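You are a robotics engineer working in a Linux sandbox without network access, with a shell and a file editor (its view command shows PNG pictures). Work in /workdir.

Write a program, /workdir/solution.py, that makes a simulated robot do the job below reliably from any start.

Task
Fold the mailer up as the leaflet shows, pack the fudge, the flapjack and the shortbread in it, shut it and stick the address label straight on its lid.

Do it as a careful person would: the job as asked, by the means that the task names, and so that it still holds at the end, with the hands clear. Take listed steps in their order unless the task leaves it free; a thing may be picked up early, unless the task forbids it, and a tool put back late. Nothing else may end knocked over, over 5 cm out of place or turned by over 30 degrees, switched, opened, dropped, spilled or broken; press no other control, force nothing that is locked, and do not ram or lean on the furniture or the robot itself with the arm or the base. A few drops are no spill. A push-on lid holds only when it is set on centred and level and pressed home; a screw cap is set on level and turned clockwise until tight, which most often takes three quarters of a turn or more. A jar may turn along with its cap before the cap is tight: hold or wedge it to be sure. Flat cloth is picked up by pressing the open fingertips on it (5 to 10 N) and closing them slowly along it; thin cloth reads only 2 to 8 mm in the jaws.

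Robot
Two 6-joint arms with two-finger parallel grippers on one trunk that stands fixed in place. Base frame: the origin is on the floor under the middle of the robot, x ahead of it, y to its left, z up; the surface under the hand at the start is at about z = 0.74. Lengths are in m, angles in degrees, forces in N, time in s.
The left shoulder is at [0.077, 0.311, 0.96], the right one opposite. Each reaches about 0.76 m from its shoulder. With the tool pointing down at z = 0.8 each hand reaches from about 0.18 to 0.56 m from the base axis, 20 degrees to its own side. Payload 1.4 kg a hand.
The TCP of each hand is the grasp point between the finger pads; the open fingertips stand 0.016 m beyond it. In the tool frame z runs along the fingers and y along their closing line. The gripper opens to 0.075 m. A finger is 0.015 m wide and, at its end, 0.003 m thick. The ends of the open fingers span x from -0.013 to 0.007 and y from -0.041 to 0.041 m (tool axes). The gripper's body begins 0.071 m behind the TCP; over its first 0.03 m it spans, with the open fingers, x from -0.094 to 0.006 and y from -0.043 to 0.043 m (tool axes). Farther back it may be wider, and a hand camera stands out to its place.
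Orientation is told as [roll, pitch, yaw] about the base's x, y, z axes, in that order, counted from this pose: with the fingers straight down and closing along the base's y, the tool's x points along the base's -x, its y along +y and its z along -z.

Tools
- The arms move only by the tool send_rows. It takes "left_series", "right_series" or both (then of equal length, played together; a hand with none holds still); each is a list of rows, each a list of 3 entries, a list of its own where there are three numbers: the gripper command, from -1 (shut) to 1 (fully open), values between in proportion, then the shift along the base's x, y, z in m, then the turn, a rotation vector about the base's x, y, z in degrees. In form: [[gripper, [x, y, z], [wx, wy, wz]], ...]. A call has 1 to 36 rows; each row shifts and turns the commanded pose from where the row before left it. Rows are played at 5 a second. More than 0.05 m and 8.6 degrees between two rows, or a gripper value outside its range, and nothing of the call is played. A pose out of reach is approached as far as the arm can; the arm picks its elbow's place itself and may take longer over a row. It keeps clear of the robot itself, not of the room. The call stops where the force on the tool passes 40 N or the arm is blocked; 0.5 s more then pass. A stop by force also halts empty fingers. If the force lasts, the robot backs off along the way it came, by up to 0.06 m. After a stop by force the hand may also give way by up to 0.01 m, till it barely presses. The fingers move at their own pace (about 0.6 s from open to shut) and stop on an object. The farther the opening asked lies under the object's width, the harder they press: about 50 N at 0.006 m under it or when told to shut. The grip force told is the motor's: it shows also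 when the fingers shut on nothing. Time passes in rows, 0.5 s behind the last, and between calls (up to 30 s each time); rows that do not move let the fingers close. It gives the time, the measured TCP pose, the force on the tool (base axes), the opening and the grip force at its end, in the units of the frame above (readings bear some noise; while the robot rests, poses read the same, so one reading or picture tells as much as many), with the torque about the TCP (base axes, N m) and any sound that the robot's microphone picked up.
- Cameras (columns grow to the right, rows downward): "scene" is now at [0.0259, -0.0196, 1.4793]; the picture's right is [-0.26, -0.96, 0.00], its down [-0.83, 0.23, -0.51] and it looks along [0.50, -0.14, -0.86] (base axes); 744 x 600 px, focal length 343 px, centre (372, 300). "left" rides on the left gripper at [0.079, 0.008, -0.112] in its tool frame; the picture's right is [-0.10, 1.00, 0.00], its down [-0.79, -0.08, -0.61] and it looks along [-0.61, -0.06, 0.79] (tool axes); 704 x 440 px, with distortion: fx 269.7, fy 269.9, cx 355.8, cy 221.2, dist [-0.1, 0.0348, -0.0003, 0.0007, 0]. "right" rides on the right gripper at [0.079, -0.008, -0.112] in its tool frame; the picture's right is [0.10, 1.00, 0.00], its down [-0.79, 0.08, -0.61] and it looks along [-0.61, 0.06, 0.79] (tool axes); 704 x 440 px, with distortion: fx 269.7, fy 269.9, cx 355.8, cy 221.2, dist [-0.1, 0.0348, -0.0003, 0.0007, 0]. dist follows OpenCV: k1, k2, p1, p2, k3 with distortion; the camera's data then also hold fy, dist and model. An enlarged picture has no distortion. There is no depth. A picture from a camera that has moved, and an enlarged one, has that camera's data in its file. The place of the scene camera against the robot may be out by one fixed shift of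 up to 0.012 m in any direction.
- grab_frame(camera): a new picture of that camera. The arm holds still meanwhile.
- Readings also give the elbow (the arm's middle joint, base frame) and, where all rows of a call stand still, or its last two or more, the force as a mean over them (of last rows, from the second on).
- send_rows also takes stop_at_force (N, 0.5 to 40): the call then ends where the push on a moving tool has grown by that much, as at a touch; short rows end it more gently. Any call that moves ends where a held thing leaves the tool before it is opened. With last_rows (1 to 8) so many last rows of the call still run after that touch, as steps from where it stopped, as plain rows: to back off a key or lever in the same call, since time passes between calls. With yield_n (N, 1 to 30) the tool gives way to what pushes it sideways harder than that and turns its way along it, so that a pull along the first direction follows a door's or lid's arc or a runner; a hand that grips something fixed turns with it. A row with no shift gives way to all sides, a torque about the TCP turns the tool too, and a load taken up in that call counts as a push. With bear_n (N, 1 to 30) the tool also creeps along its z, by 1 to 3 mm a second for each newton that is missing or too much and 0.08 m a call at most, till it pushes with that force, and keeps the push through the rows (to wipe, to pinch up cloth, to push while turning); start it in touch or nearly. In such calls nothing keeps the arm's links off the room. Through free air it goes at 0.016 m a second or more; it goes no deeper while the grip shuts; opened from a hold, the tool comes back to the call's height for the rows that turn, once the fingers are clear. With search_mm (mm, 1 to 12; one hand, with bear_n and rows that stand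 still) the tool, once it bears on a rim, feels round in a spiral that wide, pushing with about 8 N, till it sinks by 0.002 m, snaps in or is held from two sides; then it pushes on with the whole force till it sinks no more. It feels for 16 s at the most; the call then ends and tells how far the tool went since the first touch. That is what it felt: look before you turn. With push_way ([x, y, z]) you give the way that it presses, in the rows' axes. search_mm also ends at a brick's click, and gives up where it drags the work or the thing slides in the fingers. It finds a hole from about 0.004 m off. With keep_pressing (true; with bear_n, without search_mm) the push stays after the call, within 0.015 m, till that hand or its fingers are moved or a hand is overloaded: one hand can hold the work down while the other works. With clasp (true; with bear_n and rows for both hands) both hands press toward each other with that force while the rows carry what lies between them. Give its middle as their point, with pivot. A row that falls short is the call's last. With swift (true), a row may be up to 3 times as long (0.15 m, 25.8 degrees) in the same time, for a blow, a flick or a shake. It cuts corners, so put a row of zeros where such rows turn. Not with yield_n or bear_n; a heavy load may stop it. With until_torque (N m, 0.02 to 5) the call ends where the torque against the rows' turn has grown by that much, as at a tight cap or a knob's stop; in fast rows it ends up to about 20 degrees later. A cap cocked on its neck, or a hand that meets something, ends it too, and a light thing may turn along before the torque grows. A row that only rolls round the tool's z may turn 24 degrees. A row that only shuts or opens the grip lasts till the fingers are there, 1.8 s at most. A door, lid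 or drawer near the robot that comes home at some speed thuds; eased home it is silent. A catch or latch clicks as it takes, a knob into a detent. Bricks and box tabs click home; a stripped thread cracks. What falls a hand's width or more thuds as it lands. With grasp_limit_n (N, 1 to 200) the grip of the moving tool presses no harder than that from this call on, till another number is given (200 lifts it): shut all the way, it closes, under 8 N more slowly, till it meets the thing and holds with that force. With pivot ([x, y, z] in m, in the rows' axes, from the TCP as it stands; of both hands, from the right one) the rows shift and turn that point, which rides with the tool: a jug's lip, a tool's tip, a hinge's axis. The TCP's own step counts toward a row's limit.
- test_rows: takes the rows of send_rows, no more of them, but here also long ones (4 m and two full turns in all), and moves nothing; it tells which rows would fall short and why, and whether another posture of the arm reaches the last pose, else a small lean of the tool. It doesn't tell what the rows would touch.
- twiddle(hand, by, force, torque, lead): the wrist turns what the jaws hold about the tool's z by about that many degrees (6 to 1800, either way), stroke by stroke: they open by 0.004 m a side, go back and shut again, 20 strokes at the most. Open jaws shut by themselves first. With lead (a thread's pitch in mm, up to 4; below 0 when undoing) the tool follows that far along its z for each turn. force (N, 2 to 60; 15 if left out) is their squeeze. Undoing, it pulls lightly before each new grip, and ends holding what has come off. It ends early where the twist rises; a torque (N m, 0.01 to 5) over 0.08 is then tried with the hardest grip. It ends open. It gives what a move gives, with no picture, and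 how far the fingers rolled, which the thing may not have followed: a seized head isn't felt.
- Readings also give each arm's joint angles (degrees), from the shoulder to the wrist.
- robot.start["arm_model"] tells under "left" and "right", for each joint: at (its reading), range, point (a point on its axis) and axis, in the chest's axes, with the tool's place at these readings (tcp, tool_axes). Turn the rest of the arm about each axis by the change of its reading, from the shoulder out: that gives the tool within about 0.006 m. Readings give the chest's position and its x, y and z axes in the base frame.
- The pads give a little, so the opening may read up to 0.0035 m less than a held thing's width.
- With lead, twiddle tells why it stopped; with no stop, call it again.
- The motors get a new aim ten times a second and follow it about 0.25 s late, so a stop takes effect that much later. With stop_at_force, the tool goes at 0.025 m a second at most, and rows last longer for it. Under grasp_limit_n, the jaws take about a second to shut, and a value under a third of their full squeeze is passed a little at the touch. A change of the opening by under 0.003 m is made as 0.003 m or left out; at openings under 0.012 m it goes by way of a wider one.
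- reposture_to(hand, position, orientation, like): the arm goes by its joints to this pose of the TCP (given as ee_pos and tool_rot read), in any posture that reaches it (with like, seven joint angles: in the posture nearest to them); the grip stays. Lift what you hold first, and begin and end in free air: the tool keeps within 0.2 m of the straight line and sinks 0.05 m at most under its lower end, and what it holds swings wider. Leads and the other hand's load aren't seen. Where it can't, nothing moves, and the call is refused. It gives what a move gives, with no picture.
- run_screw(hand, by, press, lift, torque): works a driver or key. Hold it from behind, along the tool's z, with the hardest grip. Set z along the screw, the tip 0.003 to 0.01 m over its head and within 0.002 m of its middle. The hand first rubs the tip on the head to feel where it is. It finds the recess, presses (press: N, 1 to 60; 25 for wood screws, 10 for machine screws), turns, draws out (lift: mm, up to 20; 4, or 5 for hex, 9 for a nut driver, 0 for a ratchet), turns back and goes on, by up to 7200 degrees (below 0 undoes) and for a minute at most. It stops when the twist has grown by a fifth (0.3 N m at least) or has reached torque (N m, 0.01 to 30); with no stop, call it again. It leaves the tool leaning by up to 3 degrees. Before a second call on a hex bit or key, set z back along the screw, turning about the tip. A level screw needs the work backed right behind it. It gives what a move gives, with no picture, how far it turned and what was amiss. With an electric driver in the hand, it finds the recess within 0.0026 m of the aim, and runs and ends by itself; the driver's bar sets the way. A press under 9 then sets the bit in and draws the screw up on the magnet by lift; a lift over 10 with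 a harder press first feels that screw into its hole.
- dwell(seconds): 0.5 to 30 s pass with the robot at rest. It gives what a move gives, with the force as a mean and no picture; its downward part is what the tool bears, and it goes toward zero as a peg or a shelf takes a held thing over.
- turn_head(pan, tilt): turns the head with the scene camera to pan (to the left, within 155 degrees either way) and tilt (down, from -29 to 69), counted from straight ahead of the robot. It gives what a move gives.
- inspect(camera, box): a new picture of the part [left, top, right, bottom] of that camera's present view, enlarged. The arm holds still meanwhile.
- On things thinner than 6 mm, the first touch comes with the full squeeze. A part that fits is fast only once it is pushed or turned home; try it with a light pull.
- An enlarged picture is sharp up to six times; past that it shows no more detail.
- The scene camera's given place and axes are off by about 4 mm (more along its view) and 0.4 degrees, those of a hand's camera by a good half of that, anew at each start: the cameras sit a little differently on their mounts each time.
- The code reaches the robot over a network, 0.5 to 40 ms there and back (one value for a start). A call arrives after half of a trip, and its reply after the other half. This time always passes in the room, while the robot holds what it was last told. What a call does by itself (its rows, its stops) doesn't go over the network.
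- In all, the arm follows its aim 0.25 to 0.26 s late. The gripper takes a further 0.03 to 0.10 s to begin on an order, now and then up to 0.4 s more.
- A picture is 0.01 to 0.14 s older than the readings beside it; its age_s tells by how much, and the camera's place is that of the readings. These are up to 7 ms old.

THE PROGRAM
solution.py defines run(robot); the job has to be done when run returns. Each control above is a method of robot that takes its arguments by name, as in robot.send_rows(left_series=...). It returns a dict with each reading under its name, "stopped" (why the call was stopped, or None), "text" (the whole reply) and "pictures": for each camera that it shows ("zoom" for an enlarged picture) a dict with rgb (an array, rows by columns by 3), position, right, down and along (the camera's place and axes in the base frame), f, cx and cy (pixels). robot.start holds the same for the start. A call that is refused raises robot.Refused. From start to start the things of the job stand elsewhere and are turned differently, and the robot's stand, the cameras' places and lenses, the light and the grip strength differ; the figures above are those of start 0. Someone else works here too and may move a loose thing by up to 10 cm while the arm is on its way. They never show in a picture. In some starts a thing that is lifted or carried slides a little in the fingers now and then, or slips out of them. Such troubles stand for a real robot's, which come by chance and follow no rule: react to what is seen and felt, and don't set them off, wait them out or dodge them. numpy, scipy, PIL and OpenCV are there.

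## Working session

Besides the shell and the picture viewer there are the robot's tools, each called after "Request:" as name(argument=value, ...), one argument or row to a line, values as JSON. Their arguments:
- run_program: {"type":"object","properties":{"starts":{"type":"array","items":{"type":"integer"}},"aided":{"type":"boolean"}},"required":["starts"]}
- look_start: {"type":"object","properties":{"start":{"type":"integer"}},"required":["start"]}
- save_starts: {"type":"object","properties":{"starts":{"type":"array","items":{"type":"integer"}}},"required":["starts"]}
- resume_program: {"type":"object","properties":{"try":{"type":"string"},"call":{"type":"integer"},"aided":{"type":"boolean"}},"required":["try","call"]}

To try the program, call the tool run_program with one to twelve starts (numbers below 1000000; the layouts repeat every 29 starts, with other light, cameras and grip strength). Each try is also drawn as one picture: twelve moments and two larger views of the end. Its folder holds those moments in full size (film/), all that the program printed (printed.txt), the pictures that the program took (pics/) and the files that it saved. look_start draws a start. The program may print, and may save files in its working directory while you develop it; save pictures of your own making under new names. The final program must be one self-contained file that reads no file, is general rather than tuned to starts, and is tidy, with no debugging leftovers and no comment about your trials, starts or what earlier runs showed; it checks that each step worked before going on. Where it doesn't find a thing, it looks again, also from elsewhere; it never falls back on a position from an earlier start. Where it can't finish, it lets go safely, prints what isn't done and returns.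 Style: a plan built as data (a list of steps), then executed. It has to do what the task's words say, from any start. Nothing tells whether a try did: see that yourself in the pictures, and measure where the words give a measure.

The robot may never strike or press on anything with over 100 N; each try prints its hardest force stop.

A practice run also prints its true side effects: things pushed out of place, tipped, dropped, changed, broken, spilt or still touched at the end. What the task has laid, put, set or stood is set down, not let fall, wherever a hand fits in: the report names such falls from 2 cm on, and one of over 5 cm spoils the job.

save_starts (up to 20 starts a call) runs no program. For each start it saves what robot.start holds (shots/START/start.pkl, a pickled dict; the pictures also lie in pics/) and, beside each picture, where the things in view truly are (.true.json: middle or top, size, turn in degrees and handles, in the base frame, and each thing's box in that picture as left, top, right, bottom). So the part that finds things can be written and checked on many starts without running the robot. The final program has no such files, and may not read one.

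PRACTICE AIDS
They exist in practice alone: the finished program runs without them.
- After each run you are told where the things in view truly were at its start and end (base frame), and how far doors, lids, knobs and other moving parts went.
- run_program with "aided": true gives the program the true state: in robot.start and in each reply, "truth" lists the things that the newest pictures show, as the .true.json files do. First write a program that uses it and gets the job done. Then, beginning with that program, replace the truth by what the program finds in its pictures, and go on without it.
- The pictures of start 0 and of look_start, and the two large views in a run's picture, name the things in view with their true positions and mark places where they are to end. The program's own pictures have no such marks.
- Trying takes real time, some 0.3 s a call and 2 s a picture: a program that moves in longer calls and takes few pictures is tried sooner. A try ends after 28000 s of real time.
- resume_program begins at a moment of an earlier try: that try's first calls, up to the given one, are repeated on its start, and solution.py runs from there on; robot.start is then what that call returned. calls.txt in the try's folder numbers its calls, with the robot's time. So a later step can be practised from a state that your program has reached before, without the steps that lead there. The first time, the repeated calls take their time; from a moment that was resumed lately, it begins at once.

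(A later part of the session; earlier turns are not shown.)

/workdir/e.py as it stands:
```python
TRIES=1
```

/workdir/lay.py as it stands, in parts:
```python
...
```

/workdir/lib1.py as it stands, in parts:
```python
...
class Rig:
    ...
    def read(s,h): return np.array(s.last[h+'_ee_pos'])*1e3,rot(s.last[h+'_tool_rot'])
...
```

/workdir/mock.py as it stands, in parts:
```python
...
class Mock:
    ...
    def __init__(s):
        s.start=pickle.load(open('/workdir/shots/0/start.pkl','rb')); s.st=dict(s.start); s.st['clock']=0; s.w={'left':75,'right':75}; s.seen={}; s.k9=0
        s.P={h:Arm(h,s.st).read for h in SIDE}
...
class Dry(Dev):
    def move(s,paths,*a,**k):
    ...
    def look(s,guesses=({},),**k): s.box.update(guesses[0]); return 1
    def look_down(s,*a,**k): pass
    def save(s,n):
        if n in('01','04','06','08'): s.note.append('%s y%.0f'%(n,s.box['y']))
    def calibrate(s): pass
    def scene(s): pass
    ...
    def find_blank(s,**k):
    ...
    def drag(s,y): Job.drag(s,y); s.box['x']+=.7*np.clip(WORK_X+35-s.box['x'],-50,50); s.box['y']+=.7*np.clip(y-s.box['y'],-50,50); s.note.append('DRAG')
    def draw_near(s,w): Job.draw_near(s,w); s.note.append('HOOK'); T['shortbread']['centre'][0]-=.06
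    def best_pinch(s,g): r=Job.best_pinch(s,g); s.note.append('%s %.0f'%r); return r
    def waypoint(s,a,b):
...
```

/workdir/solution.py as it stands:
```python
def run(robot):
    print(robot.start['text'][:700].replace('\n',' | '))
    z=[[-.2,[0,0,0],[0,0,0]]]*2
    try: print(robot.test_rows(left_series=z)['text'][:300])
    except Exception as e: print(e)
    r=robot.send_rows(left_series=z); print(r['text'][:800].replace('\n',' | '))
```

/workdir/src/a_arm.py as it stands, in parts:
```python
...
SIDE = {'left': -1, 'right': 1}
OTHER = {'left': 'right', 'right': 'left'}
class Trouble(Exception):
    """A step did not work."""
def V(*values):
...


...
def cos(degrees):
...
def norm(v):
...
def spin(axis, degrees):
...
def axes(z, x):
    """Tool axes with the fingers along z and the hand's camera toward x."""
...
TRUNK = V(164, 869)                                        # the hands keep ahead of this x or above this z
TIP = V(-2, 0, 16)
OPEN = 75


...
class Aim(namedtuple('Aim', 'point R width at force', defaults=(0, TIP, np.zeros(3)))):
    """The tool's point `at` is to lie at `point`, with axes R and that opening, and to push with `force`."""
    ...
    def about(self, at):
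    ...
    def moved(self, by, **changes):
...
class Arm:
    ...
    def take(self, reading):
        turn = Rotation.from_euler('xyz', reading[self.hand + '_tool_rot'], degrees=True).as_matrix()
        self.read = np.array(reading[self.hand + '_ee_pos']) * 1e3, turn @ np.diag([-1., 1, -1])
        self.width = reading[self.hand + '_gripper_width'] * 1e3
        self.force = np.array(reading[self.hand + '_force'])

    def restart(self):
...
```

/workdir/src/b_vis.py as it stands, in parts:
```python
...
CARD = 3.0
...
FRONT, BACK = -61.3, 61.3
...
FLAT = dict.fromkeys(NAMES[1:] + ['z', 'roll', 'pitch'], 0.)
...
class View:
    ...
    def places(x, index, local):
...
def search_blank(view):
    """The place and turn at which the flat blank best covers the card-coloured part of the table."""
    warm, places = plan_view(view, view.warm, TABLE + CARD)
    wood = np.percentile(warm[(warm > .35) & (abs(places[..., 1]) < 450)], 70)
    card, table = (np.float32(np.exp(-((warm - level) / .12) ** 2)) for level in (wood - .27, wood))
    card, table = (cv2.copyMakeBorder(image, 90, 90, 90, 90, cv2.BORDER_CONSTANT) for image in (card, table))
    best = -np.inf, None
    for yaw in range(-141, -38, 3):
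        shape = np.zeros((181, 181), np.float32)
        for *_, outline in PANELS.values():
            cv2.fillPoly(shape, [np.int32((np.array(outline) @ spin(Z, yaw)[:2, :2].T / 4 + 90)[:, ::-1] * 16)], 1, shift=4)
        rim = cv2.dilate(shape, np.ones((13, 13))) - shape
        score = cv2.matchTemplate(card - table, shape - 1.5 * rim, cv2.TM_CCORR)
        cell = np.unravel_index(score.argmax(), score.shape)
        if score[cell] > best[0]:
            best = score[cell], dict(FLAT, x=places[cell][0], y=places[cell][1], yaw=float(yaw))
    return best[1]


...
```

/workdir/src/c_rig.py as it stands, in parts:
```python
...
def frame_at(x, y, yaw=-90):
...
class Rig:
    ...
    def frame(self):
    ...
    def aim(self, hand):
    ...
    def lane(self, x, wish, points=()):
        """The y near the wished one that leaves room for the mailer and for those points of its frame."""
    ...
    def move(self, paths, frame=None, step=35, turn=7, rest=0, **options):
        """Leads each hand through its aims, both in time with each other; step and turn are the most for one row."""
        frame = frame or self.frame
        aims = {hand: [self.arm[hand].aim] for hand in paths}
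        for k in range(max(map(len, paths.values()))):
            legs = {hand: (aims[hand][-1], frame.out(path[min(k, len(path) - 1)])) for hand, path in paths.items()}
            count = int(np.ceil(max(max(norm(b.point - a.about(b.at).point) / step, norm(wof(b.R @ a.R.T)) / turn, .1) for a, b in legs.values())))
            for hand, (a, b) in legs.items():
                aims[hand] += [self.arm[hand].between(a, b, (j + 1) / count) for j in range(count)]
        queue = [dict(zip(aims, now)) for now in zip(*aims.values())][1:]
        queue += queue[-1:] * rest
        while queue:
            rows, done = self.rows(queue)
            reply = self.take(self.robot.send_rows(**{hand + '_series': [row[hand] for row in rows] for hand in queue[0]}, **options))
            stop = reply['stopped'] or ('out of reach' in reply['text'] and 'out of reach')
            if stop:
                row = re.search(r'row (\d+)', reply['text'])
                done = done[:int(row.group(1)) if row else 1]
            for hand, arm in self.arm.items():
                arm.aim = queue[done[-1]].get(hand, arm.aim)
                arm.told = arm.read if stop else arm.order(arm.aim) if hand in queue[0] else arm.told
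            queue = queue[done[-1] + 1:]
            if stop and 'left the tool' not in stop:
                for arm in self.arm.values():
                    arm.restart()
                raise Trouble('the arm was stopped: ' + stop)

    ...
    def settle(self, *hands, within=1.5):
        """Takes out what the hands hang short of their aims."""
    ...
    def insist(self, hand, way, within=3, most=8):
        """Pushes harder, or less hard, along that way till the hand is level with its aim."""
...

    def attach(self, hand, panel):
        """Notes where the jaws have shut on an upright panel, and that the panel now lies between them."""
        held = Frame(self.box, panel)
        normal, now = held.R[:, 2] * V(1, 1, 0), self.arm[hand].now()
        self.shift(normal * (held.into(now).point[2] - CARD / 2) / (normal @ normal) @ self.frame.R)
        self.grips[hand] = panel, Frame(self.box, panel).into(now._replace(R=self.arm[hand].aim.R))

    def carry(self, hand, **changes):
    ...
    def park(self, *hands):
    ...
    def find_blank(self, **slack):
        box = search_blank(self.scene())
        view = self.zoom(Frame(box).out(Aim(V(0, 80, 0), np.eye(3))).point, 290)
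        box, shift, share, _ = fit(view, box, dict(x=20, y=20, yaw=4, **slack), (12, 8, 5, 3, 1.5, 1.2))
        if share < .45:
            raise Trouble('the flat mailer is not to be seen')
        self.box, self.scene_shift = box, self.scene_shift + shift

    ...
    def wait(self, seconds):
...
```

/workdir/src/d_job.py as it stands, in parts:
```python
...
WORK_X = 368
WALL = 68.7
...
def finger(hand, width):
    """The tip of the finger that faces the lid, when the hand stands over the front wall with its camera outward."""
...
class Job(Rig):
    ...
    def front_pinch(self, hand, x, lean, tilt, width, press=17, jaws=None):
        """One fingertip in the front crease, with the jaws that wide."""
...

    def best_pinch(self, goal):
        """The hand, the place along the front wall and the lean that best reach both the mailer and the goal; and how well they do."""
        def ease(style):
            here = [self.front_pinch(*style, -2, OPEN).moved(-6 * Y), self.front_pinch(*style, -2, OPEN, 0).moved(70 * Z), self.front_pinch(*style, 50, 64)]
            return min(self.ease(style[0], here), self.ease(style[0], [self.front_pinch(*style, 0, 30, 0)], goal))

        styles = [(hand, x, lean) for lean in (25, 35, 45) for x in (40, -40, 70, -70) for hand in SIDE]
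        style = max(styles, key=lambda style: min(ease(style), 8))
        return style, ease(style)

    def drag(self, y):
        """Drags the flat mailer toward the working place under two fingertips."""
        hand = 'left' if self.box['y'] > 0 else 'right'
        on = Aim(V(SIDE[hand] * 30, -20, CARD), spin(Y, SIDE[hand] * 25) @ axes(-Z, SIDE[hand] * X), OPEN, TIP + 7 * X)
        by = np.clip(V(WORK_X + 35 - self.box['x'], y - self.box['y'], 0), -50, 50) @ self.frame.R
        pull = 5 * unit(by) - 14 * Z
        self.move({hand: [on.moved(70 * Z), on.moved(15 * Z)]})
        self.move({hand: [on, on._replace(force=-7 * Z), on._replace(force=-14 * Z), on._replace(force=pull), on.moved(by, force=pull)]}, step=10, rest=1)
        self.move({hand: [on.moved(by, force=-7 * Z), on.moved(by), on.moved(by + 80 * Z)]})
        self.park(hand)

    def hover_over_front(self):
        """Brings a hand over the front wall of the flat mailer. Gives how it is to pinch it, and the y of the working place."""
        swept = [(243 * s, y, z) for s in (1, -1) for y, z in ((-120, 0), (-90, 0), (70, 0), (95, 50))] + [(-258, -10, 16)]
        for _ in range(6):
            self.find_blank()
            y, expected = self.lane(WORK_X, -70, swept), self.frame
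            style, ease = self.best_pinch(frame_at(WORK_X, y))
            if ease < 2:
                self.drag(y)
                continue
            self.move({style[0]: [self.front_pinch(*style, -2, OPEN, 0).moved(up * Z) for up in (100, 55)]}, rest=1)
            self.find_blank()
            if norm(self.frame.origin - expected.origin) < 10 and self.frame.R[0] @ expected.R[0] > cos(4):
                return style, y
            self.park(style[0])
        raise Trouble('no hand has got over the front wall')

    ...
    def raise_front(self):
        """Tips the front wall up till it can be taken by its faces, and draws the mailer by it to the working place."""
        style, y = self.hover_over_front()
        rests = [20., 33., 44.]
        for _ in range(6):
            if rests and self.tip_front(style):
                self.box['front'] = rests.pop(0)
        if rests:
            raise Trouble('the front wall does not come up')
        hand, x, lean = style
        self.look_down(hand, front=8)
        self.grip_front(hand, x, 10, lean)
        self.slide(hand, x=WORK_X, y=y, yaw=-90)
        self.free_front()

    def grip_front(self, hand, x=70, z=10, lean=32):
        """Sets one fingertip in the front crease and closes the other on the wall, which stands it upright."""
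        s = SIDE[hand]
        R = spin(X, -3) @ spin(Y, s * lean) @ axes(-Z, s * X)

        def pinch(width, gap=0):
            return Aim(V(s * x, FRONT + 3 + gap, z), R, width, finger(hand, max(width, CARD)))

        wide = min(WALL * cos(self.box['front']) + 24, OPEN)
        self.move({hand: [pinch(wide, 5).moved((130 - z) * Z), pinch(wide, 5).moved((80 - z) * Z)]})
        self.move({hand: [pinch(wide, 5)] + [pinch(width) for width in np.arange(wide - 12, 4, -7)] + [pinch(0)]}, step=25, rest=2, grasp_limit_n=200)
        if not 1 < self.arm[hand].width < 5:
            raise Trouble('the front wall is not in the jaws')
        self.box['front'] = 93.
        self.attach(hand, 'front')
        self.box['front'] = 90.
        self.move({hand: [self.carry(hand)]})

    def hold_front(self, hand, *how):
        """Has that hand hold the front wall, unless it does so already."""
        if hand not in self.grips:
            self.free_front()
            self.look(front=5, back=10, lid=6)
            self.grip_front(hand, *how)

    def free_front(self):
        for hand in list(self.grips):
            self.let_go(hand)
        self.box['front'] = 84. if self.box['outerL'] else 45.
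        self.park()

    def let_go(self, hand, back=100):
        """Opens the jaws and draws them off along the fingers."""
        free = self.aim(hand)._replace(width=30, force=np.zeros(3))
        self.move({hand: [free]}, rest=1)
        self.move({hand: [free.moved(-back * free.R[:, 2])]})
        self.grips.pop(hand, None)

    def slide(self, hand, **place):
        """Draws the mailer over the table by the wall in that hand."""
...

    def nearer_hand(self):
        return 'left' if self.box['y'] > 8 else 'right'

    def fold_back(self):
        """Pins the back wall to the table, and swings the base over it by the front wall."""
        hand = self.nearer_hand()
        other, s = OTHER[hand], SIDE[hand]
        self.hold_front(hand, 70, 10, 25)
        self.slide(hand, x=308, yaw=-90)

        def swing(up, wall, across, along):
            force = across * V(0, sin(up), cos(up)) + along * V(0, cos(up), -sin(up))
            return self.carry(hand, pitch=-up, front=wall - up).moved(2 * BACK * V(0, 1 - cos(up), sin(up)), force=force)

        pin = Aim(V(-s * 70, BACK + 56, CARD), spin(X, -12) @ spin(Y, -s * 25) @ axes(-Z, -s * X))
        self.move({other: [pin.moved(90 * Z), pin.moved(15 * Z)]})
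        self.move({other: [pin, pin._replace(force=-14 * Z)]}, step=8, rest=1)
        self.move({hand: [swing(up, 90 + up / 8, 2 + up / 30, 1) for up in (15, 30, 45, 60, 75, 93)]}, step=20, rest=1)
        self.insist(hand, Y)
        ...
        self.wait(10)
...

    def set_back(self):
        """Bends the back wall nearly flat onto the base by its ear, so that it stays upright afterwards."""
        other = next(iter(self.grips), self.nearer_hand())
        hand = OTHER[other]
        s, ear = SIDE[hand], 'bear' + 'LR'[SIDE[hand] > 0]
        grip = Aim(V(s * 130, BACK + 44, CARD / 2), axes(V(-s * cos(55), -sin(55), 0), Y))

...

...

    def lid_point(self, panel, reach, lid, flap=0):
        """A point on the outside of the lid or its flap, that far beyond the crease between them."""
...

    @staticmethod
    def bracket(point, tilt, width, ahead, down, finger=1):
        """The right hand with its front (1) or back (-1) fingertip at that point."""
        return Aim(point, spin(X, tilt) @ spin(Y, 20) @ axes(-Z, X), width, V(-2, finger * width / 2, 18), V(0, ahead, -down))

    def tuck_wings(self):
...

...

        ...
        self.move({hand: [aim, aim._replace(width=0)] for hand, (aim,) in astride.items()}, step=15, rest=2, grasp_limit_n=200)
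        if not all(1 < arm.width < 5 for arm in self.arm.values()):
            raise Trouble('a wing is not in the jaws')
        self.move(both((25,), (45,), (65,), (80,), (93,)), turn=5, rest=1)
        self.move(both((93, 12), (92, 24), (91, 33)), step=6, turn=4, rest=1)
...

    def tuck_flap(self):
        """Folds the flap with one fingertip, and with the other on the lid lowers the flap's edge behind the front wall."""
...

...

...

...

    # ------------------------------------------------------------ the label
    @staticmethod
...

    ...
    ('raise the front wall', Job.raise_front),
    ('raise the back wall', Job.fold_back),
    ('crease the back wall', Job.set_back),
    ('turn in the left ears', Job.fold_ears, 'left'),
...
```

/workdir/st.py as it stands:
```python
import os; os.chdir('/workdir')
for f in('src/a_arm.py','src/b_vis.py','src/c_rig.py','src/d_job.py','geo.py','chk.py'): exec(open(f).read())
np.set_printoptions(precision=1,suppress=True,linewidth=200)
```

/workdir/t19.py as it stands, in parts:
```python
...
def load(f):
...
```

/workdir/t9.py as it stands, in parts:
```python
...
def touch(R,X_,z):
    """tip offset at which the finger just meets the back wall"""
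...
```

```bash
cd /workdir && cat > /tmp/p1.py <<'EOF'
import re
def sub(path, old, new, n=1):
    s=open(path).read(); assert s.count(old)>=1, old; assert n!=1 or s.count(old)==1, ('many',old); open(path,'w').write(s.replace(old,new))
A,C,D='src/a_arm.py','src/c_rig.py','src/d_job.py'
EOF
cat > /tmp/e1.py <<'EOF'
exec(open('/tmp/p1.py').read())
sub(A,"""        self.force = np.array(reading[self.hand + '_force'])
""","""        self.squeeze = reading[self.hand + '_grasp_force']
        self.force = np.array(reading[self.hand + '_force'])
""")
sub(C,"""            if stop and 'left the tool' not in stop:
""","""            short = re.findall(r'short by ([\\d.]+) m and ([\\d.]+) deg', reply['text'])
            slight = stop == 'out of reach' and short and (np.array(short, float) < (.008, 7)).all()
            if stop and not slight and 'left the tool' not in stop:
""")
sub(C,"""    def attach(self, hand, panel):""","""    def check_card(self, what, *hands):
        \"\"\"Makes sure that these hands have shut on card, and hard.\"\"\"
        weak = [hand for hand in hands if self.arm[hand].squeeze < 25]
        if weak:
            self.move({hand: [self.aim(hand)._replace(width=width) for width in (14, 14, 14, 0)] for hand in weak}, rest=3, grasp_limit_n=200)
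        if not all(1 < self.arm[hand].width < 5 for hand in hands):
            raise Trouble(f'{what} is not in the jaws')

    def attach(self, hand, panel):""")
sub(C,"""        box = search_blank(self.scene())
""","""        box = {**FLAT, **(self.box or {}), **search_blank(self.scene())}
""")
sub('src/b_vis.py',"dict(FLAT, x=places[cell][0], y=places[cell][1], yaw=float(yaw))","dict(x=places[cell][0], y=places[cell][1], yaw=float(yaw))")
s=open(D).read()
a=s.index("    def best_pinch(self, goal):"); b=s.index("    def drag(self, y):")
s=s[:a]+'''    def best_pinch(self):
        """The hand, the place along the front wall and the least lean that reach it well; and how well they do."""
        def ease(style):
            return self.ease(style[0], [self.front_pinch(*style, -2, OPEN).moved(-6 * Y), self.front_pinch(*style, -2, OPEN, 0).moved(70 * Z),
                                        self.front_pinch(*style, 50, 64)])

        style = max(((hand, x, lean) for lean in (15, 25, 35, 45) for x in (40, -40, 70, -70) for hand in SIDE), key=lambda style: min(ease(style), 6))
        return style, ease(style)

'''+s[b:]
a=s.index("    def hover_over_front(self):"); b=s.index("    def hold_front(self, hand, *how):")
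s=s[:a]+'''    def work_lane(self):
        """The y at which the flat mailer can be drawn near and swung up."""
        return self.lane(WORK_X, -70, [(243 * s, y, z) for s in (1, -1) for y, z in ((-120, 0), (-90, 0), (70, 0), (95, 50))] + [(-258, -10, 16)])

    def hover_over_front(self):
        """Brings a hand over the front wall of the flat mailer. Gives how it is to pinch it."""
        for _ in range(6):
            self.find_blank()
            expected, (style, ease) = self.frame, self.best_pinch()
            if ease < 2:
                self.drag(self.work_lane())
                continue
            self.move({style[0]: [self.front_pinch(*style, -2, OPEN, 0).moved(up * Z) for up in (100, 55)]}, rest=1)
            self.find_blank()
            if norm(self.frame.origin - expected.origin) < 10 and self.frame.R[0] @ expected.R[0] > cos(4):
                return style
            self.park(style[0])
        raise Trouble('no hand has got over the front wall')

    def tip_front(self, style):
        """Pinches the front wall from its crease to its edge and tips it up by one stroke; a flat wall is given time to yield."""
        hand = style[0]

        def pinch(*how, **more):
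            return self.front_pinch(*style, *how, **more)

        self.look_down(hand)
        self.move({hand: [pinch(-2, OPEN, 0).moved(14 * Z)]})
        self.settle(hand)
        self.move({hand: [pinch(-2, OPEN, press) for press in (0, 6, 12, 17)]}, step=7, rest=1)
        self.move({hand: [pinch(-2, WALL * cos(self.box['front']) + 1, jaws=44)]}, rest=5, grasp_limit_n=14)
        span = self.arm[hand].width
        for tilt, rest in ((13, 10), (18, 10), (50, 1)) if self.box['front'] < 10 else ((50, 1),):
            self.move({hand: [pinch(tilt, span, jaws=44)]}, turn=4.5, rest=rest)
            if span > 58 and self.arm[hand].width < span - 8:
                break
        else:
            self.box['front'] = 21 + .6 * self.box['front']
        back = .7 * tilt
        self.move({hand: [pinch(back, span, 12, 44), pinch(back, OPEN, 12), pinch(back, OPEN, 8), pinch(back / 3, OPEN, 3),
                          pinch(-2, OPEN, 0).moved(35 * Z)]}, rest=1)

    def raise_front(self):
        """Tips the front wall up till it can be taken by its faces."""
        style = self.hover_over_front()
        for _ in range(8):
            if self.box['front'] < 40:
                self.tip_front(style)
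        self.look_down(style[0], front=8)
        self.move({style[0]: [self.aim(style[0]).moved(70 * Z)]})
        if self.box['front'] < 34:
            raise Trouble('the front wall does not come up')

    def draw_in(self):
        """Draws the mailer by its front wall to the working place, and squares it there."""
        y = self.work_lane()

        def ease(style):
            aims = [self.wall_pinch(*style, OPEN, 5), self.wall_pinch(*style, 0), self.wall_pinch(*style, OPEN, 5).moved(70 * Z)]
            return min(self.ease(style[0], aims), self.ease(style[0], aims, frame_at(WORK_X, y)))

        styles = [(hand, x, 10, lean) for hand in (self.nearer_hand(y), *SIDE) for lean in (25, 35, 45) for x in (70, 40, -40, -70)]
        style = max(styles, key=lambda style: min(ease(style), 3))
        self.park(OTHER[style[0]])
        self.grip_front(*style)
        self.slide(style[0], x=WORK_X, y=y, yaw=-90)
        if style != styles[0]:
            self.free_front()

    def wall_pinch(self, hand, x, z, lean, width, gap=0):
        """Fingers astride the upright front wall, with the one inside at a gap from it."""
        s = SIDE[hand]
        return Aim(V(s * x, FRONT + 3 + gap, z), spin(X, -3) @ spin(Y, s * lean) @ axes(-Z, s * X), width, finger(hand, max(width, CARD)))

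    def grip_front(self, hand, x=70, z=10, lean=32):
        """Sets one fingertip in the front crease and closes the other on the wall, which stands it upright."""
        def pinch(*how):
            return self.wall_pinch(hand, x, z, lean, *how)

        wide = min(WALL * cos(self.box['front']) + 24, OPEN)
        self.move({hand: [pinch(wide, 5).moved((130 - z) * Z), pinch(wide, 5).moved((80 - z) * Z)]})
        self.move({hand: [pinch(wide, 5)] + [pinch(width) for width in np.arange(wide - 12, 8, -7)] + [pinch(0)]}, step=25, rest=2, grasp_limit_n=200)
        self.check_card('the front wall', hand)
        self.box['front'] = 93.
        self.attach(hand, 'front')
        self.box['front'] = 90.
        self.move({hand: [self.carry(hand)]})

    def release_front(self, hand):
        """Opens the outer finger only, so that the wall springs back without moving the mailer, and lifts the hand."""
        inner = self.aim(hand).about(finger(hand, CARD))._replace(force=np.zeros(3))
        self.box['front'] = 89. if self.box['outerR'] else 84. if self.box['outerL'] else 46.
        widths = np.arange(13, 30 if self.box['outerL'] else OPEN, 8)
        self.move({hand: [inner.moved(min(width / 8, 5) * Y, width=width, at=finger(hand, width)) for width in widths]}, rest=1)
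        self.move({hand: [self.aim(hand).moved(V(SIDE[hand] * 20, 0, 105 - inner.point[2]))]})
        del self.grips[hand]

'''+s[b:]
s=s.replace("""        for hand in list(self.grips):
            self.let_go(hand)
        self.box['front'] = 84. if self.box['outerL'] else 45.
        self.park()
""","""        for hand in list(self.grips):
            self.release_front(hand)
        self.park()
""")
s=s.replace("""    def let_go(self, hand, back=100):""","""    def let_go(self, hand, back):""").replace("""        self.move({hand: [free.moved(-back * free.R[:, 2])]})
        self.grips.pop(hand, None)
""","""        self.move({hand: [free.moved(-back * free.R[:, 2])]})
""")
s=s.replace("""    def nearer_hand(self):
        return 'left' if self.box['y'] > 8 else 'right'
""","""    @staticmethod
    def nearer_hand(y):
        return 'left' if y > 8 else 'right'
""").replace("hand = self.nearer_hand()\n","hand = next(iter(self.grips), self.nearer_hand(self.box['y']))\n")
s=s.replace("""        other = next(iter(self.grips), self.nearer_hand())
        hand = OTHER[other]
        s, ear = SIDE[hand], 'bear' + 'LR'[SIDE[hand] > 0]
""","""        hand, other, s, ear = 'left', 'right', -1, 'bearL'
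""")
s=s.replace("""        if not 1 < self.arm[hand].width < 5:
            raise Trouble('the back ear is not in the jaws')
        self.let_go(other)
""","""        self.check_card('the back ear', hand)
        self.release_front(other)
""")
s=s.replace("""        if not 1 < self.arm[hand].width < 5:
            raise Trouble('the tuck flap is not in the jaws')
""","""        self.check_card('the tuck flap', hand)
""").replace("""        if not all(1 < arm.width < 5 for arm in self.arm.values()):
            raise Trouble('a wing is not in the jaws')
""","""        self.check_card('a wing', *SIDE)
""")
s=s.replace("""        self.free_front()
        self.box['front'] = 89.
""","""        self.free_front()
""")
s=s.replace("""    ('raise the back wall', Job.fold_back),
""","""    ('draw the mailer near', Job.draw_in),
    ('raise the back wall', Job.fold_back),
""")
open(D,'w').write(s)
sub('mock.py',"def best_pinch(s,g): r=Job.best_pinch(s,g); s.note.append('%s %.0f'%r); return r","def best_pinch(s): r=Job.best_pinch(s); s.note.append('%s %.0f'%r); return r\n    def grip_front(s,*a):\n        if sys._getframe(1).f_code.co_name=='draw_in': s.note.append('grip%s'%(a,))\n        Job.grip_front(s,*a)")
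sub('mock.py',"if n in('01','04','06','08')","if n in('02','04','05','07','09')")
sub('mock.py',"s.st['clock']=0;","s.st['clock']=0; s.st['left_grasp_force']=s.st['right_grasp_force']=50;")
EOF
python3 /tmp/e1.py && ./mk && cat mall && time ./mall
```

```text
#!/bin/bash
cd /workdir; OMP_NUM_THREADS=1 python3 mock.py 0 1 2 3 4 5 6 7 8 9 >/tmp/m1 2>&1 & OMP_NUM_THREADS=1 python3 mock.py 10 11 12 13 14 15 16 17 18 19 >/tmp/m2 2>&1; wait; cat /tmp/m1 /tmp/m2 | cut -c1-${1:-330}
0 468s ('left', 70, 15) 9; grip('right', 70, 10, 25); 02 y-72; 04 y-72; 05 y-72; 07 y0; 09 y-32
1 461s ('right', 40, 15) 8; grip('right', 70, 10, 25); room 33/-6/-6; 02 y4; room -6/-6/11; room 11/-6/-6; room -6/-6/7; 04 y-24; 05 y-24; 07 y28; 09 y12
2 472s ('left', 40, 45) 9; grip('right', 70, 10, 25); 02 y-112; 04 y-112; 05 y-116; 07 y0; 09 y-60
     pick:1176 l reach=3 | pick:1185 l reach=2 | pick:1197 l reach=2 | pack:1209 l reach=2
3 469s ('left', -70, 15) 12; grip('right', 70, 10, 25); 02 y-60; 04 y-60; 05 y-60; 07 y16; 09 y32
4 478s ('left', 40, 15) 21; grip('right', 70, 10, 25); 02 y-52; 04 y-52; 05 y-52; 07 y0; 09 y4; HOOK
     pick:1176 l reach=0
5 466s ('right', -40, 15) 15; grip('right', 70, 10, 25); 02 y-140; 04 y-140; 05 y-140; 07 y0; 09 y-60
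     set_back:1040 l sweets=-5
6 466s ('left', -40, 15) 20; grip('right', 70, 10, 25); 02 y-24; 04 y-28; 05 y-28; 07 y56; 09 y8
     set_back:1040 l sweets=-1
7 475s ('left', 70, 35) -0; DRAG; ('right', 40, 15) 8; grip('right', 70, 10, 25); 02 y-144; 04 y-144; 05 y-144; 07 y-12; 09 y-60
     set_back:1040 l sweets=-11 l board=0
8 470s ('left', -70, 15) -13; DRAG; ('right', 70, 15) 6; grip('right', 70, 10, 25); 02 y-48; 04 y-48; 05 y-48; 07 y32; 09 y32
9 461s ('right', 40, 15) 9; grip('right', 70, 10, 25); 02 y-72; 04 y-72; 05 y-72; 07 y-0; 09 y8
10 471s ('right', -70, 15) -5; DRAG; ('right', -40, 15) 6; grip('right', 70, 10, 25); 02 y-4; 04 y0; 05 y-0; 07 y76; 09 y40
11 469s ('right', 70, 45) -11; DRAG; ('right', 70, 15) 6; grip('right', 70, 10, 25); 02 y-80; 04 y-80; 05 y-80; 07 y0; 09 y-28
     set_back:1040 l sweets=1
12 467s ('left', 40, 15) 27; grip('right', 70, 10, 25); 02 y-68; 04 y-68; 05 y-68; 07 y12; 09 y12
13 468s ('left', 40, 15) 10; grip('right', 70, 10, 25); 02 y-64; 04 y-64; 05 y-64; 07 y16; 09 y-4
14 465s ('right', -40, 15) 16; grip('right', 70, 10, 25); 02 y-108; 04 y-108; 05 y-108; 07 y0; 09 y-56
     set_back:1040 l sweets=-3
15 482s ('right', 40, 45) 0; DRAG; ('left', -40, 25) 8; grip('right', 70, 10, 25); 02 y-100; 04 y-100; 05 y-104; 07 y0; 09 y-60
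     set_back:1040 l sweets=-2
16 487s ('right', -70, 15) 4; grip('left', 70, 10, 25); 02 y84; 04 y88; 05 y84; 07 y160; 09 y40
     slide:984 r feeder=-6 | release_front:958 r feeder=-6
17 468s ('left', 70, 45) 9; grip('right', 70, 10, 25); 02 y-12; 04 y-12; 05 y-12; 07 y68; 09 y40
18 474s ('left', -70, 15) -3; DRAG; ('left', 40, 25) 7; grip('right', 70, 10, 25); 02 y-72; 04 y-72; 05 y-72; 07 y0; 09 y16
19 467s ('left', 70, 25) 12; grip('right', 70, 10, 25); 02 y-76; 04 y-76; 05 y-84; 07 y0; 09 y-44
     set_back:1040 l sweets=2
real	1m51.186s
user	3m28.838s
sys	0m0.572s
```

```bash
cd /workdir && sed -n 1040p solution.py; cat geo.py; cat st.py; python3 -c "
import numpy as np
np.set_printoptions(precision=0,suppress=True,linewidth=200); print(np.load('spheres.npy'))"
```

```text
        self.move({hand: [bend(*each) for each in arc]}, turn=5, rest=1)
# collision spheres for dry runs (needs a_arm loaded)
SP=np.load('/workdir/spheres.npy'); SP=np.r_[SP[6:7],SP[9:],[[0,x,y,-84,15] for x in(-82,-57,-32,-7) for y in(-26,0,26)],[[0,10,0,-125,6],[0,35,0,-122,6],[0,58,0,-120,6],[0,85,0,-116,16]]]
SP=np.r_[np.c_[SP,np.zeros(len(SP))],[[0,x,s*y,z,r,s] for s in(-1,1) for x,y,z,r in((-2,1,11,5),(-6,4,-10,8),(-16,4,-12,7),(-6,8,-35,11),(-30,8,-38,11),(-6,14,-62,12),(-30,14,-62,12),(-55,14,-62,12),(-80,14,-66,12),(-8,20,-78,12),(-80,20,-78,12))]]; LK=SP[:,0].astype(int)
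def spheres(h,p,R,w=0):
    _,_,P,A=arm_shape(h,p,R); b,sh,e,wr,c,_=P; l=A[1]; k=A[4]; u=unit(c-wr); fa=unit(wr-e)
    O=np.array([p,c,wr]); M=np.array([R,np.c_[k,l,u],np.c_[cross(fa,l),l,fa]])
    return O[LK]+np.einsum('nij,nj->ni',M[LK],SP[:,1:4]+Y*SP[:,5:6]*w/2)
def gap(PL,PR):
    a,b=spheres('left',*PL),spheres('right',*PR); return (np.linalg.norm(a[:,None]-b[None],axis=-1)-SP[:,4][:,None]-SP[:,4]).min()
def plate(h,p,R,w=0):
    a=spheres(h,p,R,w); d=np.c_[a[:,0]-154,a[:,2]-859]
    return (np.linalg.norm(np.maximum(d,0),axis=1)+np.minimum(d.max(1),0)-SP[:,4]-10)[LK<2].min()
def table(h,p,R,w=0):
    a=spheres(h,p,R,w); return (a[:,2]-740-SP[:,4])[(SP[:,3]<-30)|(LK>0)].min()
def margins(h,p,R,w=0):
    j,m,_,_=arm_shape(h,p,R); return m,np.minimum(j-JOINT_RANGE[:,0],JOINT_RANGE[:,1]-j).min(),plate(h,p,R,w),table(h,p,R,w)
import os; os.chdir('/workdir')
for f in('src/a_arm.py','src/b_vis.py','src/c_rig.py','src/d_job.py','geo.py','chk.py'): exec(open(f).read())
np.set_printoptions(precision=1,suppress=True,linewidth=200)
[[   0.  -19.  -12.   23.    7.]
 [   0.  -19.    9.  -21.    7.]
 [   0.   -8.   44.  -74.    2.]
 [   0.  -28.  -42.  -74.    4.]
 [   0.  -91.   24.  -68.   11.]
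 [   0.  -86.  -36.  -80.    8.]
 [   0.  -43.   -1. -150.   31.]
 [   0.   90.   -0. -119.   10.]
 [   0.   30.   -1. -118.    4.]
 [   1.   46.    2.   12.   24.]
 [   1.   73.   -0.    8.   30.]
 [   1.   73.   -0.  -17.   30.]
 [   1.    3.   -0.  -45.   42.]
 [   1.   15.   31.  -77.   20.]
 [   1.   11.  -16.  -73.   34.]
 [   2.  -11.    2.  -32.   37.]
 [   2.   59.    8. -107.   51.]
 [   2.   50.   19. -179.   53.]]
```

```bash
cd /workdir && cat > /tmp/e2.py <<'EOF'
exec(open('/tmp/p1.py').read())
s=open(D).read()
a=s.index("    def tuck_flap(self):"); b=s.index("    # ------------------------------------------------------------ the label")
s=s[:a]+'''    def pin_mailer(self):
        """Bears on the left wall's ridge with the left hand, so that the mailer does not slide."""
        for x in (-95, -91, -99):
            ridge = Aim(V(x, -5, 72), spin(Y, -27) @ axes(-Z, -Y))
            self.move({'left': [ridge.moved(V(-50, 0, 60)), ridge.moved(V(-4, 0, 14))]})
            self.settle('left')
            self.move({'left': [ridge._replace(force=-force * Z) for force in (0, 7, 14)]}, step=8, rest=1)
            if self.now('left').point[2] > 65:
                return
        raise Trouble('the fingers slip off the ridge')

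    def tuck_flap(self):
        """Folds the flap with one fingertip, and with the other on the lid lowers the flap's edge behind the front wall."""
        hand = 'right'

        def fold(lid, flap, ahead=0, down=0):
            return self.bracket(self.lid_point('flap', 49, lid, flap), max(lid - 42, -5), 66, ahead, down)

        def press(lid, tilt, width, down):
            return self.bracket(self.lid_point('lid', -60, lid), tilt, width, 0, down, -1)

        self.look(lid=6, flap=8)
        self.pin_mailer()
        lid, flap = self.box['lid'], self.box['flap']
        above = fold(lid, flap)
        self.move({hand: [above.moved(45 * Z), above.moved(14 * Z)]})
        self.settle(hand)
        self.move({hand: [above]}, step=6)
        self.move({hand: [fold(lid + 1, 75, 0, 2), fold(lid + 2, 92, 1.3, 2.5), fold(lid + 3, 105, 2.5, 2.8), fold(lid + 5, 115, 3.5, 3)]}, step=5, rest=1)
        self.insist(hand, Y, 2.5, 3)
        ahead = self.aim(hand).force[1]
        for each in (46, 118, ahead, 3), (52, 117, ahead - .5, 3), (58, 115, ahead - .8, 3), (63, 113, ahead - 1.4, 3):
            self.move({hand: [fold(*each)]}, step=5, rest=1)
        off = self.aim('left')._replace(force=np.zeros(3))
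        self.move({hand: [press(68, 16, 71, 4)]}, step=5, turn=4, rest=1)
        self.move({'left': [off, off.moved(V(-15, 0, 20)), off.moved(V(-90, 0, 70))]})
        for each in (73, 9, 75, 5), (80, 3, 75, 7), (92, 0, 75, 10):
            self.move({hand: [press(*each)]}, step=5, turn=4, rest=1)
        self.wait(10)
        light = self.aim(hand)._replace(force=np.zeros(3))
        self.move({hand: [light, light.moved(70 * Z)]}, step=15)
        self.park()
        self.look([dict(lid=90., flap=88.), dict(lid=75., flap=85.), dict(lid=70., flap=50.)], lid=4, flap=4)
        if self.box['lid'] < 86 or self.box['flap'] < 80:
            raise Trouble('the lid has not stayed shut')
        self.box.update(lid=91., flap=88.)

'''+s[b:]
open(D,'w').write(s)
EOF
python3 /tmp/e2.py && ./mk && python3 mock.py 8 16 && sed -i 's/if k and int(k.group(1))<17/if k and int(k.group(1))<18/; s/not in(12,13,17)/not in(13,14,18)/; s/not in (9,10,11)/not in (10,11,12)/' sm && cp runs/067_start8/state_15.pkl runs/067_start8/state_16.pkl && ./mk 067_start8 16
```

```text
8 474s ('left', -70, 15) -13; DRAG; ('right', 70, 15) 6; grip('right', 70, 10, 25); 02 y-48; 04 y-48; 05 y-48; 07 y32; 09 y32
16 491s ('right', -70, 15) 4; grip('left', 70, 10, 25); 02 y84; 04 y88; 05 y84; 07 y160; 09 y40
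     slide:984 r feeder=-6 | release_front:958 r feeder=-6
resume 067_start8 329
```

Request:
resume_program(
  try="067_start8",
  call=329,
  aided=true,
)

```text
start 8: the program ran to its end; ended at 616 s after 23 calls; force stops 0; side effects: bakes box lid is still touched; bakes box flap is still touched; bakes box right side is still touched; bake shortbread does not stay where it was left; bakes box does not stay where it was left; bake flapjack does not stay where it was left; picture: runs/069_start8/film.png
truly, at the start (base frame, m): mailer middle [0.342, -0.012, 0.741], turned -87.0 degrees; fudge middle [0.237, 0.314, 0.756], turned -86.0 degrees; mailer inside top [0.346, -0.012, 0.743], turned -87.0 degrees; flapjack middle [0.323, 0.325, 0.756], turned -83.0 degrees; shortbread middle [0.409, 0.336, 0.756], turned -80.0 degrees; address label middle [0.349, -0.407, 0.815], turned -64.0 degrees; mailer right outer wall middle [0.35, -0.145, 0.741], turned to 0.0 degrees (shut 90.0, open 0.0); mailer right front ear middle [0.255, -0.14, 0.741], turned to -0.0 degrees (shut 90.0, open 0.0); mailer front wall middle [0.247, -0.018, 0.741], turned to 0.0 degrees (shut 90.0, open 0.0); mailer right wall top middle [0.353, -0.183, 0.741], turned to 0.0 degrees (shut 90.0, open 0.0); mailer left inner wall middle [0.33, 0.195, 0.741], turned to 0.0 degrees (shut 90.0, open 0.0); mailer left wall top middle [0.332, 0.158, 0.741], turned to 0.0 degrees (shut 90.0, open 0.0); mailer right back ear middle [0.444, -0.129, 0.741], turned to 0.0 degrees (shut 90.0, open 0.0); mailer left outer wall middle [0.335, 0.12, 0.741], turned to 0.0 degrees (shut 90.0, open 0.0); mailer right inner wall middle [0.355, -0.22, 0.741], turned to 0.0 degrees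 (shut 90.0, open 0.0); mailer back wall middle [0.438, -0.007, 0.741], turned to -0.0 degrees (shut 90.0, open 0.0)
truly, at the end (base frame, m): mailer middle [0.276, -0.304, 0.811], turned -133.0 degrees; fudge middle [0.249, -0.347, 0.818], turned -45.0 degrees; mailer inside top [0.279, -0.307, 0.813], turned -133.0 degrees; flapjack middle [0.318, -0.263, 0.826], turned -40.0 degrees; shortbread middle [0.284, -0.306, 0.822], turned -43.0 degrees; address label middle [0.349, -0.407, 0.815], turned -64.0 degrees; mailer tuck flap middle [0.301, -0.345, 0.984], turned to 126.8 degrees (shut 90.0, open 0.0); mailer lid middle [0.318, -0.358, 0.941], turned to -4.7 degrees (shut 90.0, open 0.0); mailer right lid wing middle [0.233, -0.419, 0.935], turned to 49.7 degrees (shut 90.0, open 0.0); mailer right wall top middle [0.207, -0.376, 0.873], turned to 90.0 degrees (shut 90.0, open 0.0); mailer back wall middle [0.319, -0.349, 0.847], turned to 88.7 degrees (shut 90.0, open 0.0); mailer left lid wing middle [0.373, -0.269, 0.951], turned to 53.0 degrees (shut 90.0, open 0.0); mailer right back ear middle [0.234, -0.398, 0.838], turned to 90.0 degrees (shut 90.0, open 0.0); mailer right inner wall middle [0.211, -0.372, 0.839], turned to 89.4 degrees (shut 90.0, open 0.0); mailer right outer wall middle [0.207, -0.377, 0.839], turned to 90.3 degrees (shut 90.0, open 0.0); mailer left wall top middle [0.337, -0.238, 0.887], turned to 88.4 degrees (shut 90.0, open 0.0)
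truly, parts that move: mailer right outer wall turns from 90 (shut) to 0 (open) degrees: 0 at the start, -4.5 to 90.3 on the way, 90.3 at the end; mailer right front ear turns from 90 (shut) to 0 (open) degrees: -0 at the start, -1 to 145.8 on the way, 89.6 at the end; mailer front wall turns from 90 (shut) to 0 (open) degrees: 0 at the start, -33.9 to 91.1 on the way, 90.4 at the end; mailer right wall top turns from 90 (shut) to 0 (open) degrees: 0 at the start, -3 to 99.3 on the way, 90 at the end; mailer left inner wall turns from 90 (shut) to 0 (open) degrees: 0 at the start, 0 to 109.5 on the way, 90.7 at the end; mailer left wall top turns from 90 (shut) to 0 (open) degrees: 0 at the start, -0.1 to 94.8 on the way, 88.4 at the end; mailer right back ear turns from 90 (shut) to 0 (open) degrees: 0 at the start, -23.7 to 146.7 on the way, 90 at the end; mailer left outer wall turns from 90 (shut) to 0 (open) degrees: 0 at the start, -2.3 to 90.3 on the way, 89.6 at the end
Trying to tuck in the flap and shut the lid: the lid has not stayed shut.
```

```bash
cd /workdir && W=260 ./lq 069 | sed -E 's/(fud|fla|sho)\([^)]*\) ?//g'; ls runs/069_start8 runs/069_start8/film
```

```text
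/workdir/runs/069_start8
 fit (448.9 -19.1|-91.1) front=89 back=89 lid=36 flap=46 wingR=89 wingL=89 q0.75 
331 576s pin_mailer:1320 l [1.8 -0.2 0.6][0 0 -0.1] F[-2 -8 1] w0.0/39 M(449 -22 0|-92) wingL=87 lid=33 flap=50 front=90 back=91
333 579s pin_mailer:1322 l [-4.5 1.4 -1.2][0.2 0.8 0.1] F[1 3 14] w0.0/39 M(449 -22 0|-92) wingL=87 lid=33 front=90 back=91 flap=50
334 581s tuck_flap:1341 r [0.4 -0.3 1.2][0.6 -0.3 -0.1] F[-7 14 4] w66.1/0 M(449 -22 0|-92) wingL=87 flap=50 lid=32 wingR=87 front=90
336 583s tuck_flap:1343 r [0.7 -0.3 1 ][0.4 -0.2 -0.2] F[-2 4 2] w66.1/0 M(449 -22 0|-92) flap=51 wingL=87 lid=32 wingR=87 front=90
337 586s tuck_flap:1344 r [2.2 -0.9 2.2][-0.1 -0.4 -0.2] F[-1 -3 2] w66.4/1 M(449 -22 0|-92) wingL=88 flap=114 lid=39 wingR=88 
338 588s tuck_flap:1348 r [3.7 2 1.5][0.3 -0.3 -0.3] F[-1 1 2] w66.1/1 M(449 -22 0|-92) wingL=88 flap=121 lid=41 wingR=88 
339 589s tuck_flap:1348 r [4.9 4.7 -1.4][1.1 -0.7 -0.5] F[3 -6 1] w66.4/2 M(449 -22 0|-92) wingL=88 flap=122 lid=41 wingR=88 
340 590s tuck_flap:1348 r [4.5 10.2 1.2][2.2 0 -0.6] F[3 -4 1] w66.4/2 M(449 -22 0|-92) wingL=88 flap=121 lid=41 wingR=88 
341 592s tuck_flap:1348 r [2.4 14.4 4.6][3.3 0.3 -0.9] F[-2 3 1] w65.8/2 M(449 -22 0|-92) wingL=88 flap=119 lid=40 wingR=88 
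342 593s tuck_flap:1350 r [2.8 19.1 15.4][5.2 0.3 -0.8] F[2 2 4] w70.0/5 M(449 -22 0|-92) wingL=88 flap=114 lid=38 wingR=88 
343 595s tuck_flap:1351 l [-4.4 -2.5 -4.9][-0.6 0.6 0.2] F[0 1 -2] w0.0/39 M(449 -22 0|-92) flap=114 lid=38 wingR=88 front=90 back=91 wingL=88 
344 596s tuck_flap:1353 r [3.2 23.1 21.2][6.8 0.3 -1 ] F[2 -1 6] w73.9/6 M(448 -22 0|-92) flap=109 lid=35 wingR=87 front=90 back=91 wingL=87 
345 597s tuck_flap:1353 r [2.7 29.8 23.9][8.2 -0.1 -0.4] F[2 -1 9] w73.9/4 M(448 -22 0|-92) lid=32 flap=113 wingR=87 front=90 back=91 wingL=87 
346 598s tuck_flap:1353 r [2.2 33.9 29.5][9.6 -0 -0.3] F[3 -2 14] w73.9/5 M(448 -22 0|-92) lid=32 flap=117 wingR=87 back=91 front=90 wingL=87 
347 wait 10 M(448 -22 0|-92) lid=32 flap=117 wingR=87 back=91 front=90 wingL=87 
348 611s tuck_flap:1356 r [6.3 1.2 -6 ][0.3 -1.2 -0.4] F[1 -1 -2] w73.4/2 M(410 -25 0|-93) flap=97 lid=16 wingR=50 wingL=53 back=90 front=90 
 fit (432.4 -16.6|-90.7) front=89 back=89 lid=97 flap=88 wingR=89 wingL=89 q0.08 y~4.6 flap~4.0
 fit (449.8 -23.9|-89.6) front=89 back=89 lid=64 flap=80 wingR=89 wingL=89 q0.21 y~3.4
 fit (449.7 -16.8|-89.6) front=89 back=89 lid=64 flap=49 wingR=89 wingL=89 q0.19 y~3.4 flap~3.9
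!! step 17 tuck in the flap and shut the lid [('tuck_flap', 1360)] Trouble('the lid has not stayed shut')
GAVE UP at 17
runs/069_start8:
calls.txt
film
film.png
log.txt
pics
printed.txt
solution.py

runs/069_start8/film:
00_0s.png
01_27s.png
02_52s.png
03_91s.png
04_116s.png
05_148s.png
06_186s.png
07_236s.png
08_293s.png
09_411s.png
10_508s.png
11_616s.png
```

```bash
cd /workdir && cat > /tmp/e3.py <<'EOF'
exec(open('/tmp/p1.py').read())
s=open(D).read()
a=s.index("    def pin_mailer(self):"); b=s.index("    # ------------------------------------------------------------ the label")
s=s[:a]+'''    def touch(self, hand, panel, reach, lid, flap=0, force=0, off=0):
        """Shut fingers on the outside of the lid or its flap, that far beyond the crease between them."""
        face = self.on(panel, Aim(V(-40 if hand == 'left' else 14, FLAP + reach, -off), np.eye(3), force=force * Z), lid=lid, flap=flap)
        R = spin(X, 12) @ spin(Y, -45) @ axes(-Z, -Y) if hand == 'left' else spin(X, 28) @ spin(Y, 25) @ axes(-Z, X)
        return face._replace(R=R, at=max(TIP_CORNERS, key=lambda corner: R @ corner @ face.R[:, 2]))

    def tuck_flap(self):
        """Lowers the lid with one hand, while the other leads the flap's edge in behind the front wall."""
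        def on_lid(lid, force=0, off=0):
            aim = self.touch('left', 'lid', -60, lid, 0, force, off)
            return aim._replace(force=aim.force * V(1, .6, 1.1))

        def on_flap(*how):
            return self.touch('right', 'flap', *how)

        self.look(lid=6, flap=8)
        lid, flap = self.box['lid'], self.box['flap']
        self.move({'right': [on_flap(14, lid, flap, 0, off) for off in (50, 14)], 'left': [on_lid(lid).moved(V(-110, 0, 50)), on_lid(lid).moved(V(-30, 0, 30))]})
        self.settle('right')
        self.move({'right': [on_flap(14, lid, flap), on_flap(14, (lid + 52) / 2, flap + 9, 3.5), on_flap(14, 52, flap + 9, 3.5)]}, step=5, rest=1)
        self.move({'left': [on_lid(52, 0, 12)]})
        self.settle('left')
        self.move({'left': [on_lid(52), on_lid(52, 5)]}, step=5, rest=1)
        self.move({'right': [on_flap(14, 52, flap, 0, 12), on_flap(47, 52, flap, 0, 12)]}, step=15, rest=1)
        self.insist('left', -Z, 1.5, 4)
        self.move({'right': [on_flap(47, 52, angle, force) for angle, force in ((flap, 0), (80, 2), (98, 3.5), (113, 4.5))]}, step=5, rest=1)
        self.insist('right', Y, 3, 3)
        down, ahead = norm(self.aim('left').force), norm(self.aim('right').force)
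        for lid, reach in (57, 47), (62, 47), (68, 39):
            self.move({'left': [on_lid(lid, down + (lid - 52) / 8)], 'right': [on_flap(reach, lid, 113, ahead)]}, step=3, rest=1)
        self.insist('left', -Z, 2, 5)
        self.move({'right': [on_flap(39, 68, 113, 0, 22), on_flap(-20, 68, 113, 0, 22)]}, step=15)
        self.move({'right': [self.touch('right', 'lid', -20, 68, 0, 0, 14)]})
        self.move({'right': [self.touch('right', 'lid', -20, 68), self.touch('right', 'lid', -20, 72, 0, 5)]}, step=6, rest=1)
        self.move({'left': [on_lid(68, 0, 15), on_lid(68).moved(V(-110, 0, 60))]})
        self.move({'right': [self.touch('right', 'lid', -20, lid, 0, force) for lid, force in ((80, 7), (92, 10))]}, step=5, rest=1)
        self.wait(10)
        light = self.aim('right')._replace(force=np.zeros(3))
        self.move({'right': [light, light.moved(70 * Z)]}, step=15)
        self.park()
        self.look([dict(lid=90., flap=88.), dict(lid=75., flap=85.), dict(lid=70., flap=50.)], lid=4, flap=4)
        if self.box['lid'] < 86 or self.box['flap'] < 80:
            raise Trouble('the lid has not stayed shut')
        self.box.update(lid=91., flap=88.)

'''+s[b:]
open(D,'w').write(s)
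sub(A,"TIP = V(-2, 0, 16)\n","TIP = V(-2, 0, 16)\nTIP_CORNERS = [V(x, y, 16) for x in (-10, 5) for y in (-3, 3)]\n")
EOF
python3 /tmp/e3.py && ./mk && python3 mock.py 8 16 5 && echo "LAST=17" >> e.py && ./mk 067_start8 16
```

```text
8 478s ('left', -70, 15) -13; DRAG; ('right', 70, 15) 6; grip('right', 70, 10, 25); 02 y-48; 04 y-48; 05 y-48; 07 y32; 09 y32
16 495s ('right', -70, 15) 4; grip('left', 70, 10, 25); 02 y84; 04 y88; 05 y84; 07 y160; 09 y40
     slide:985 r feeder=-6 | release_front:959 r feeder=-6
5 474s ('right', -40, 15) 15; grip('right', 70, 10, 25); 02 y-140; 04 y-140; 05 y-140; 07 y0; 09 y-60
     set_back:1041 l sweets=-5
resume 067_start8 329
```

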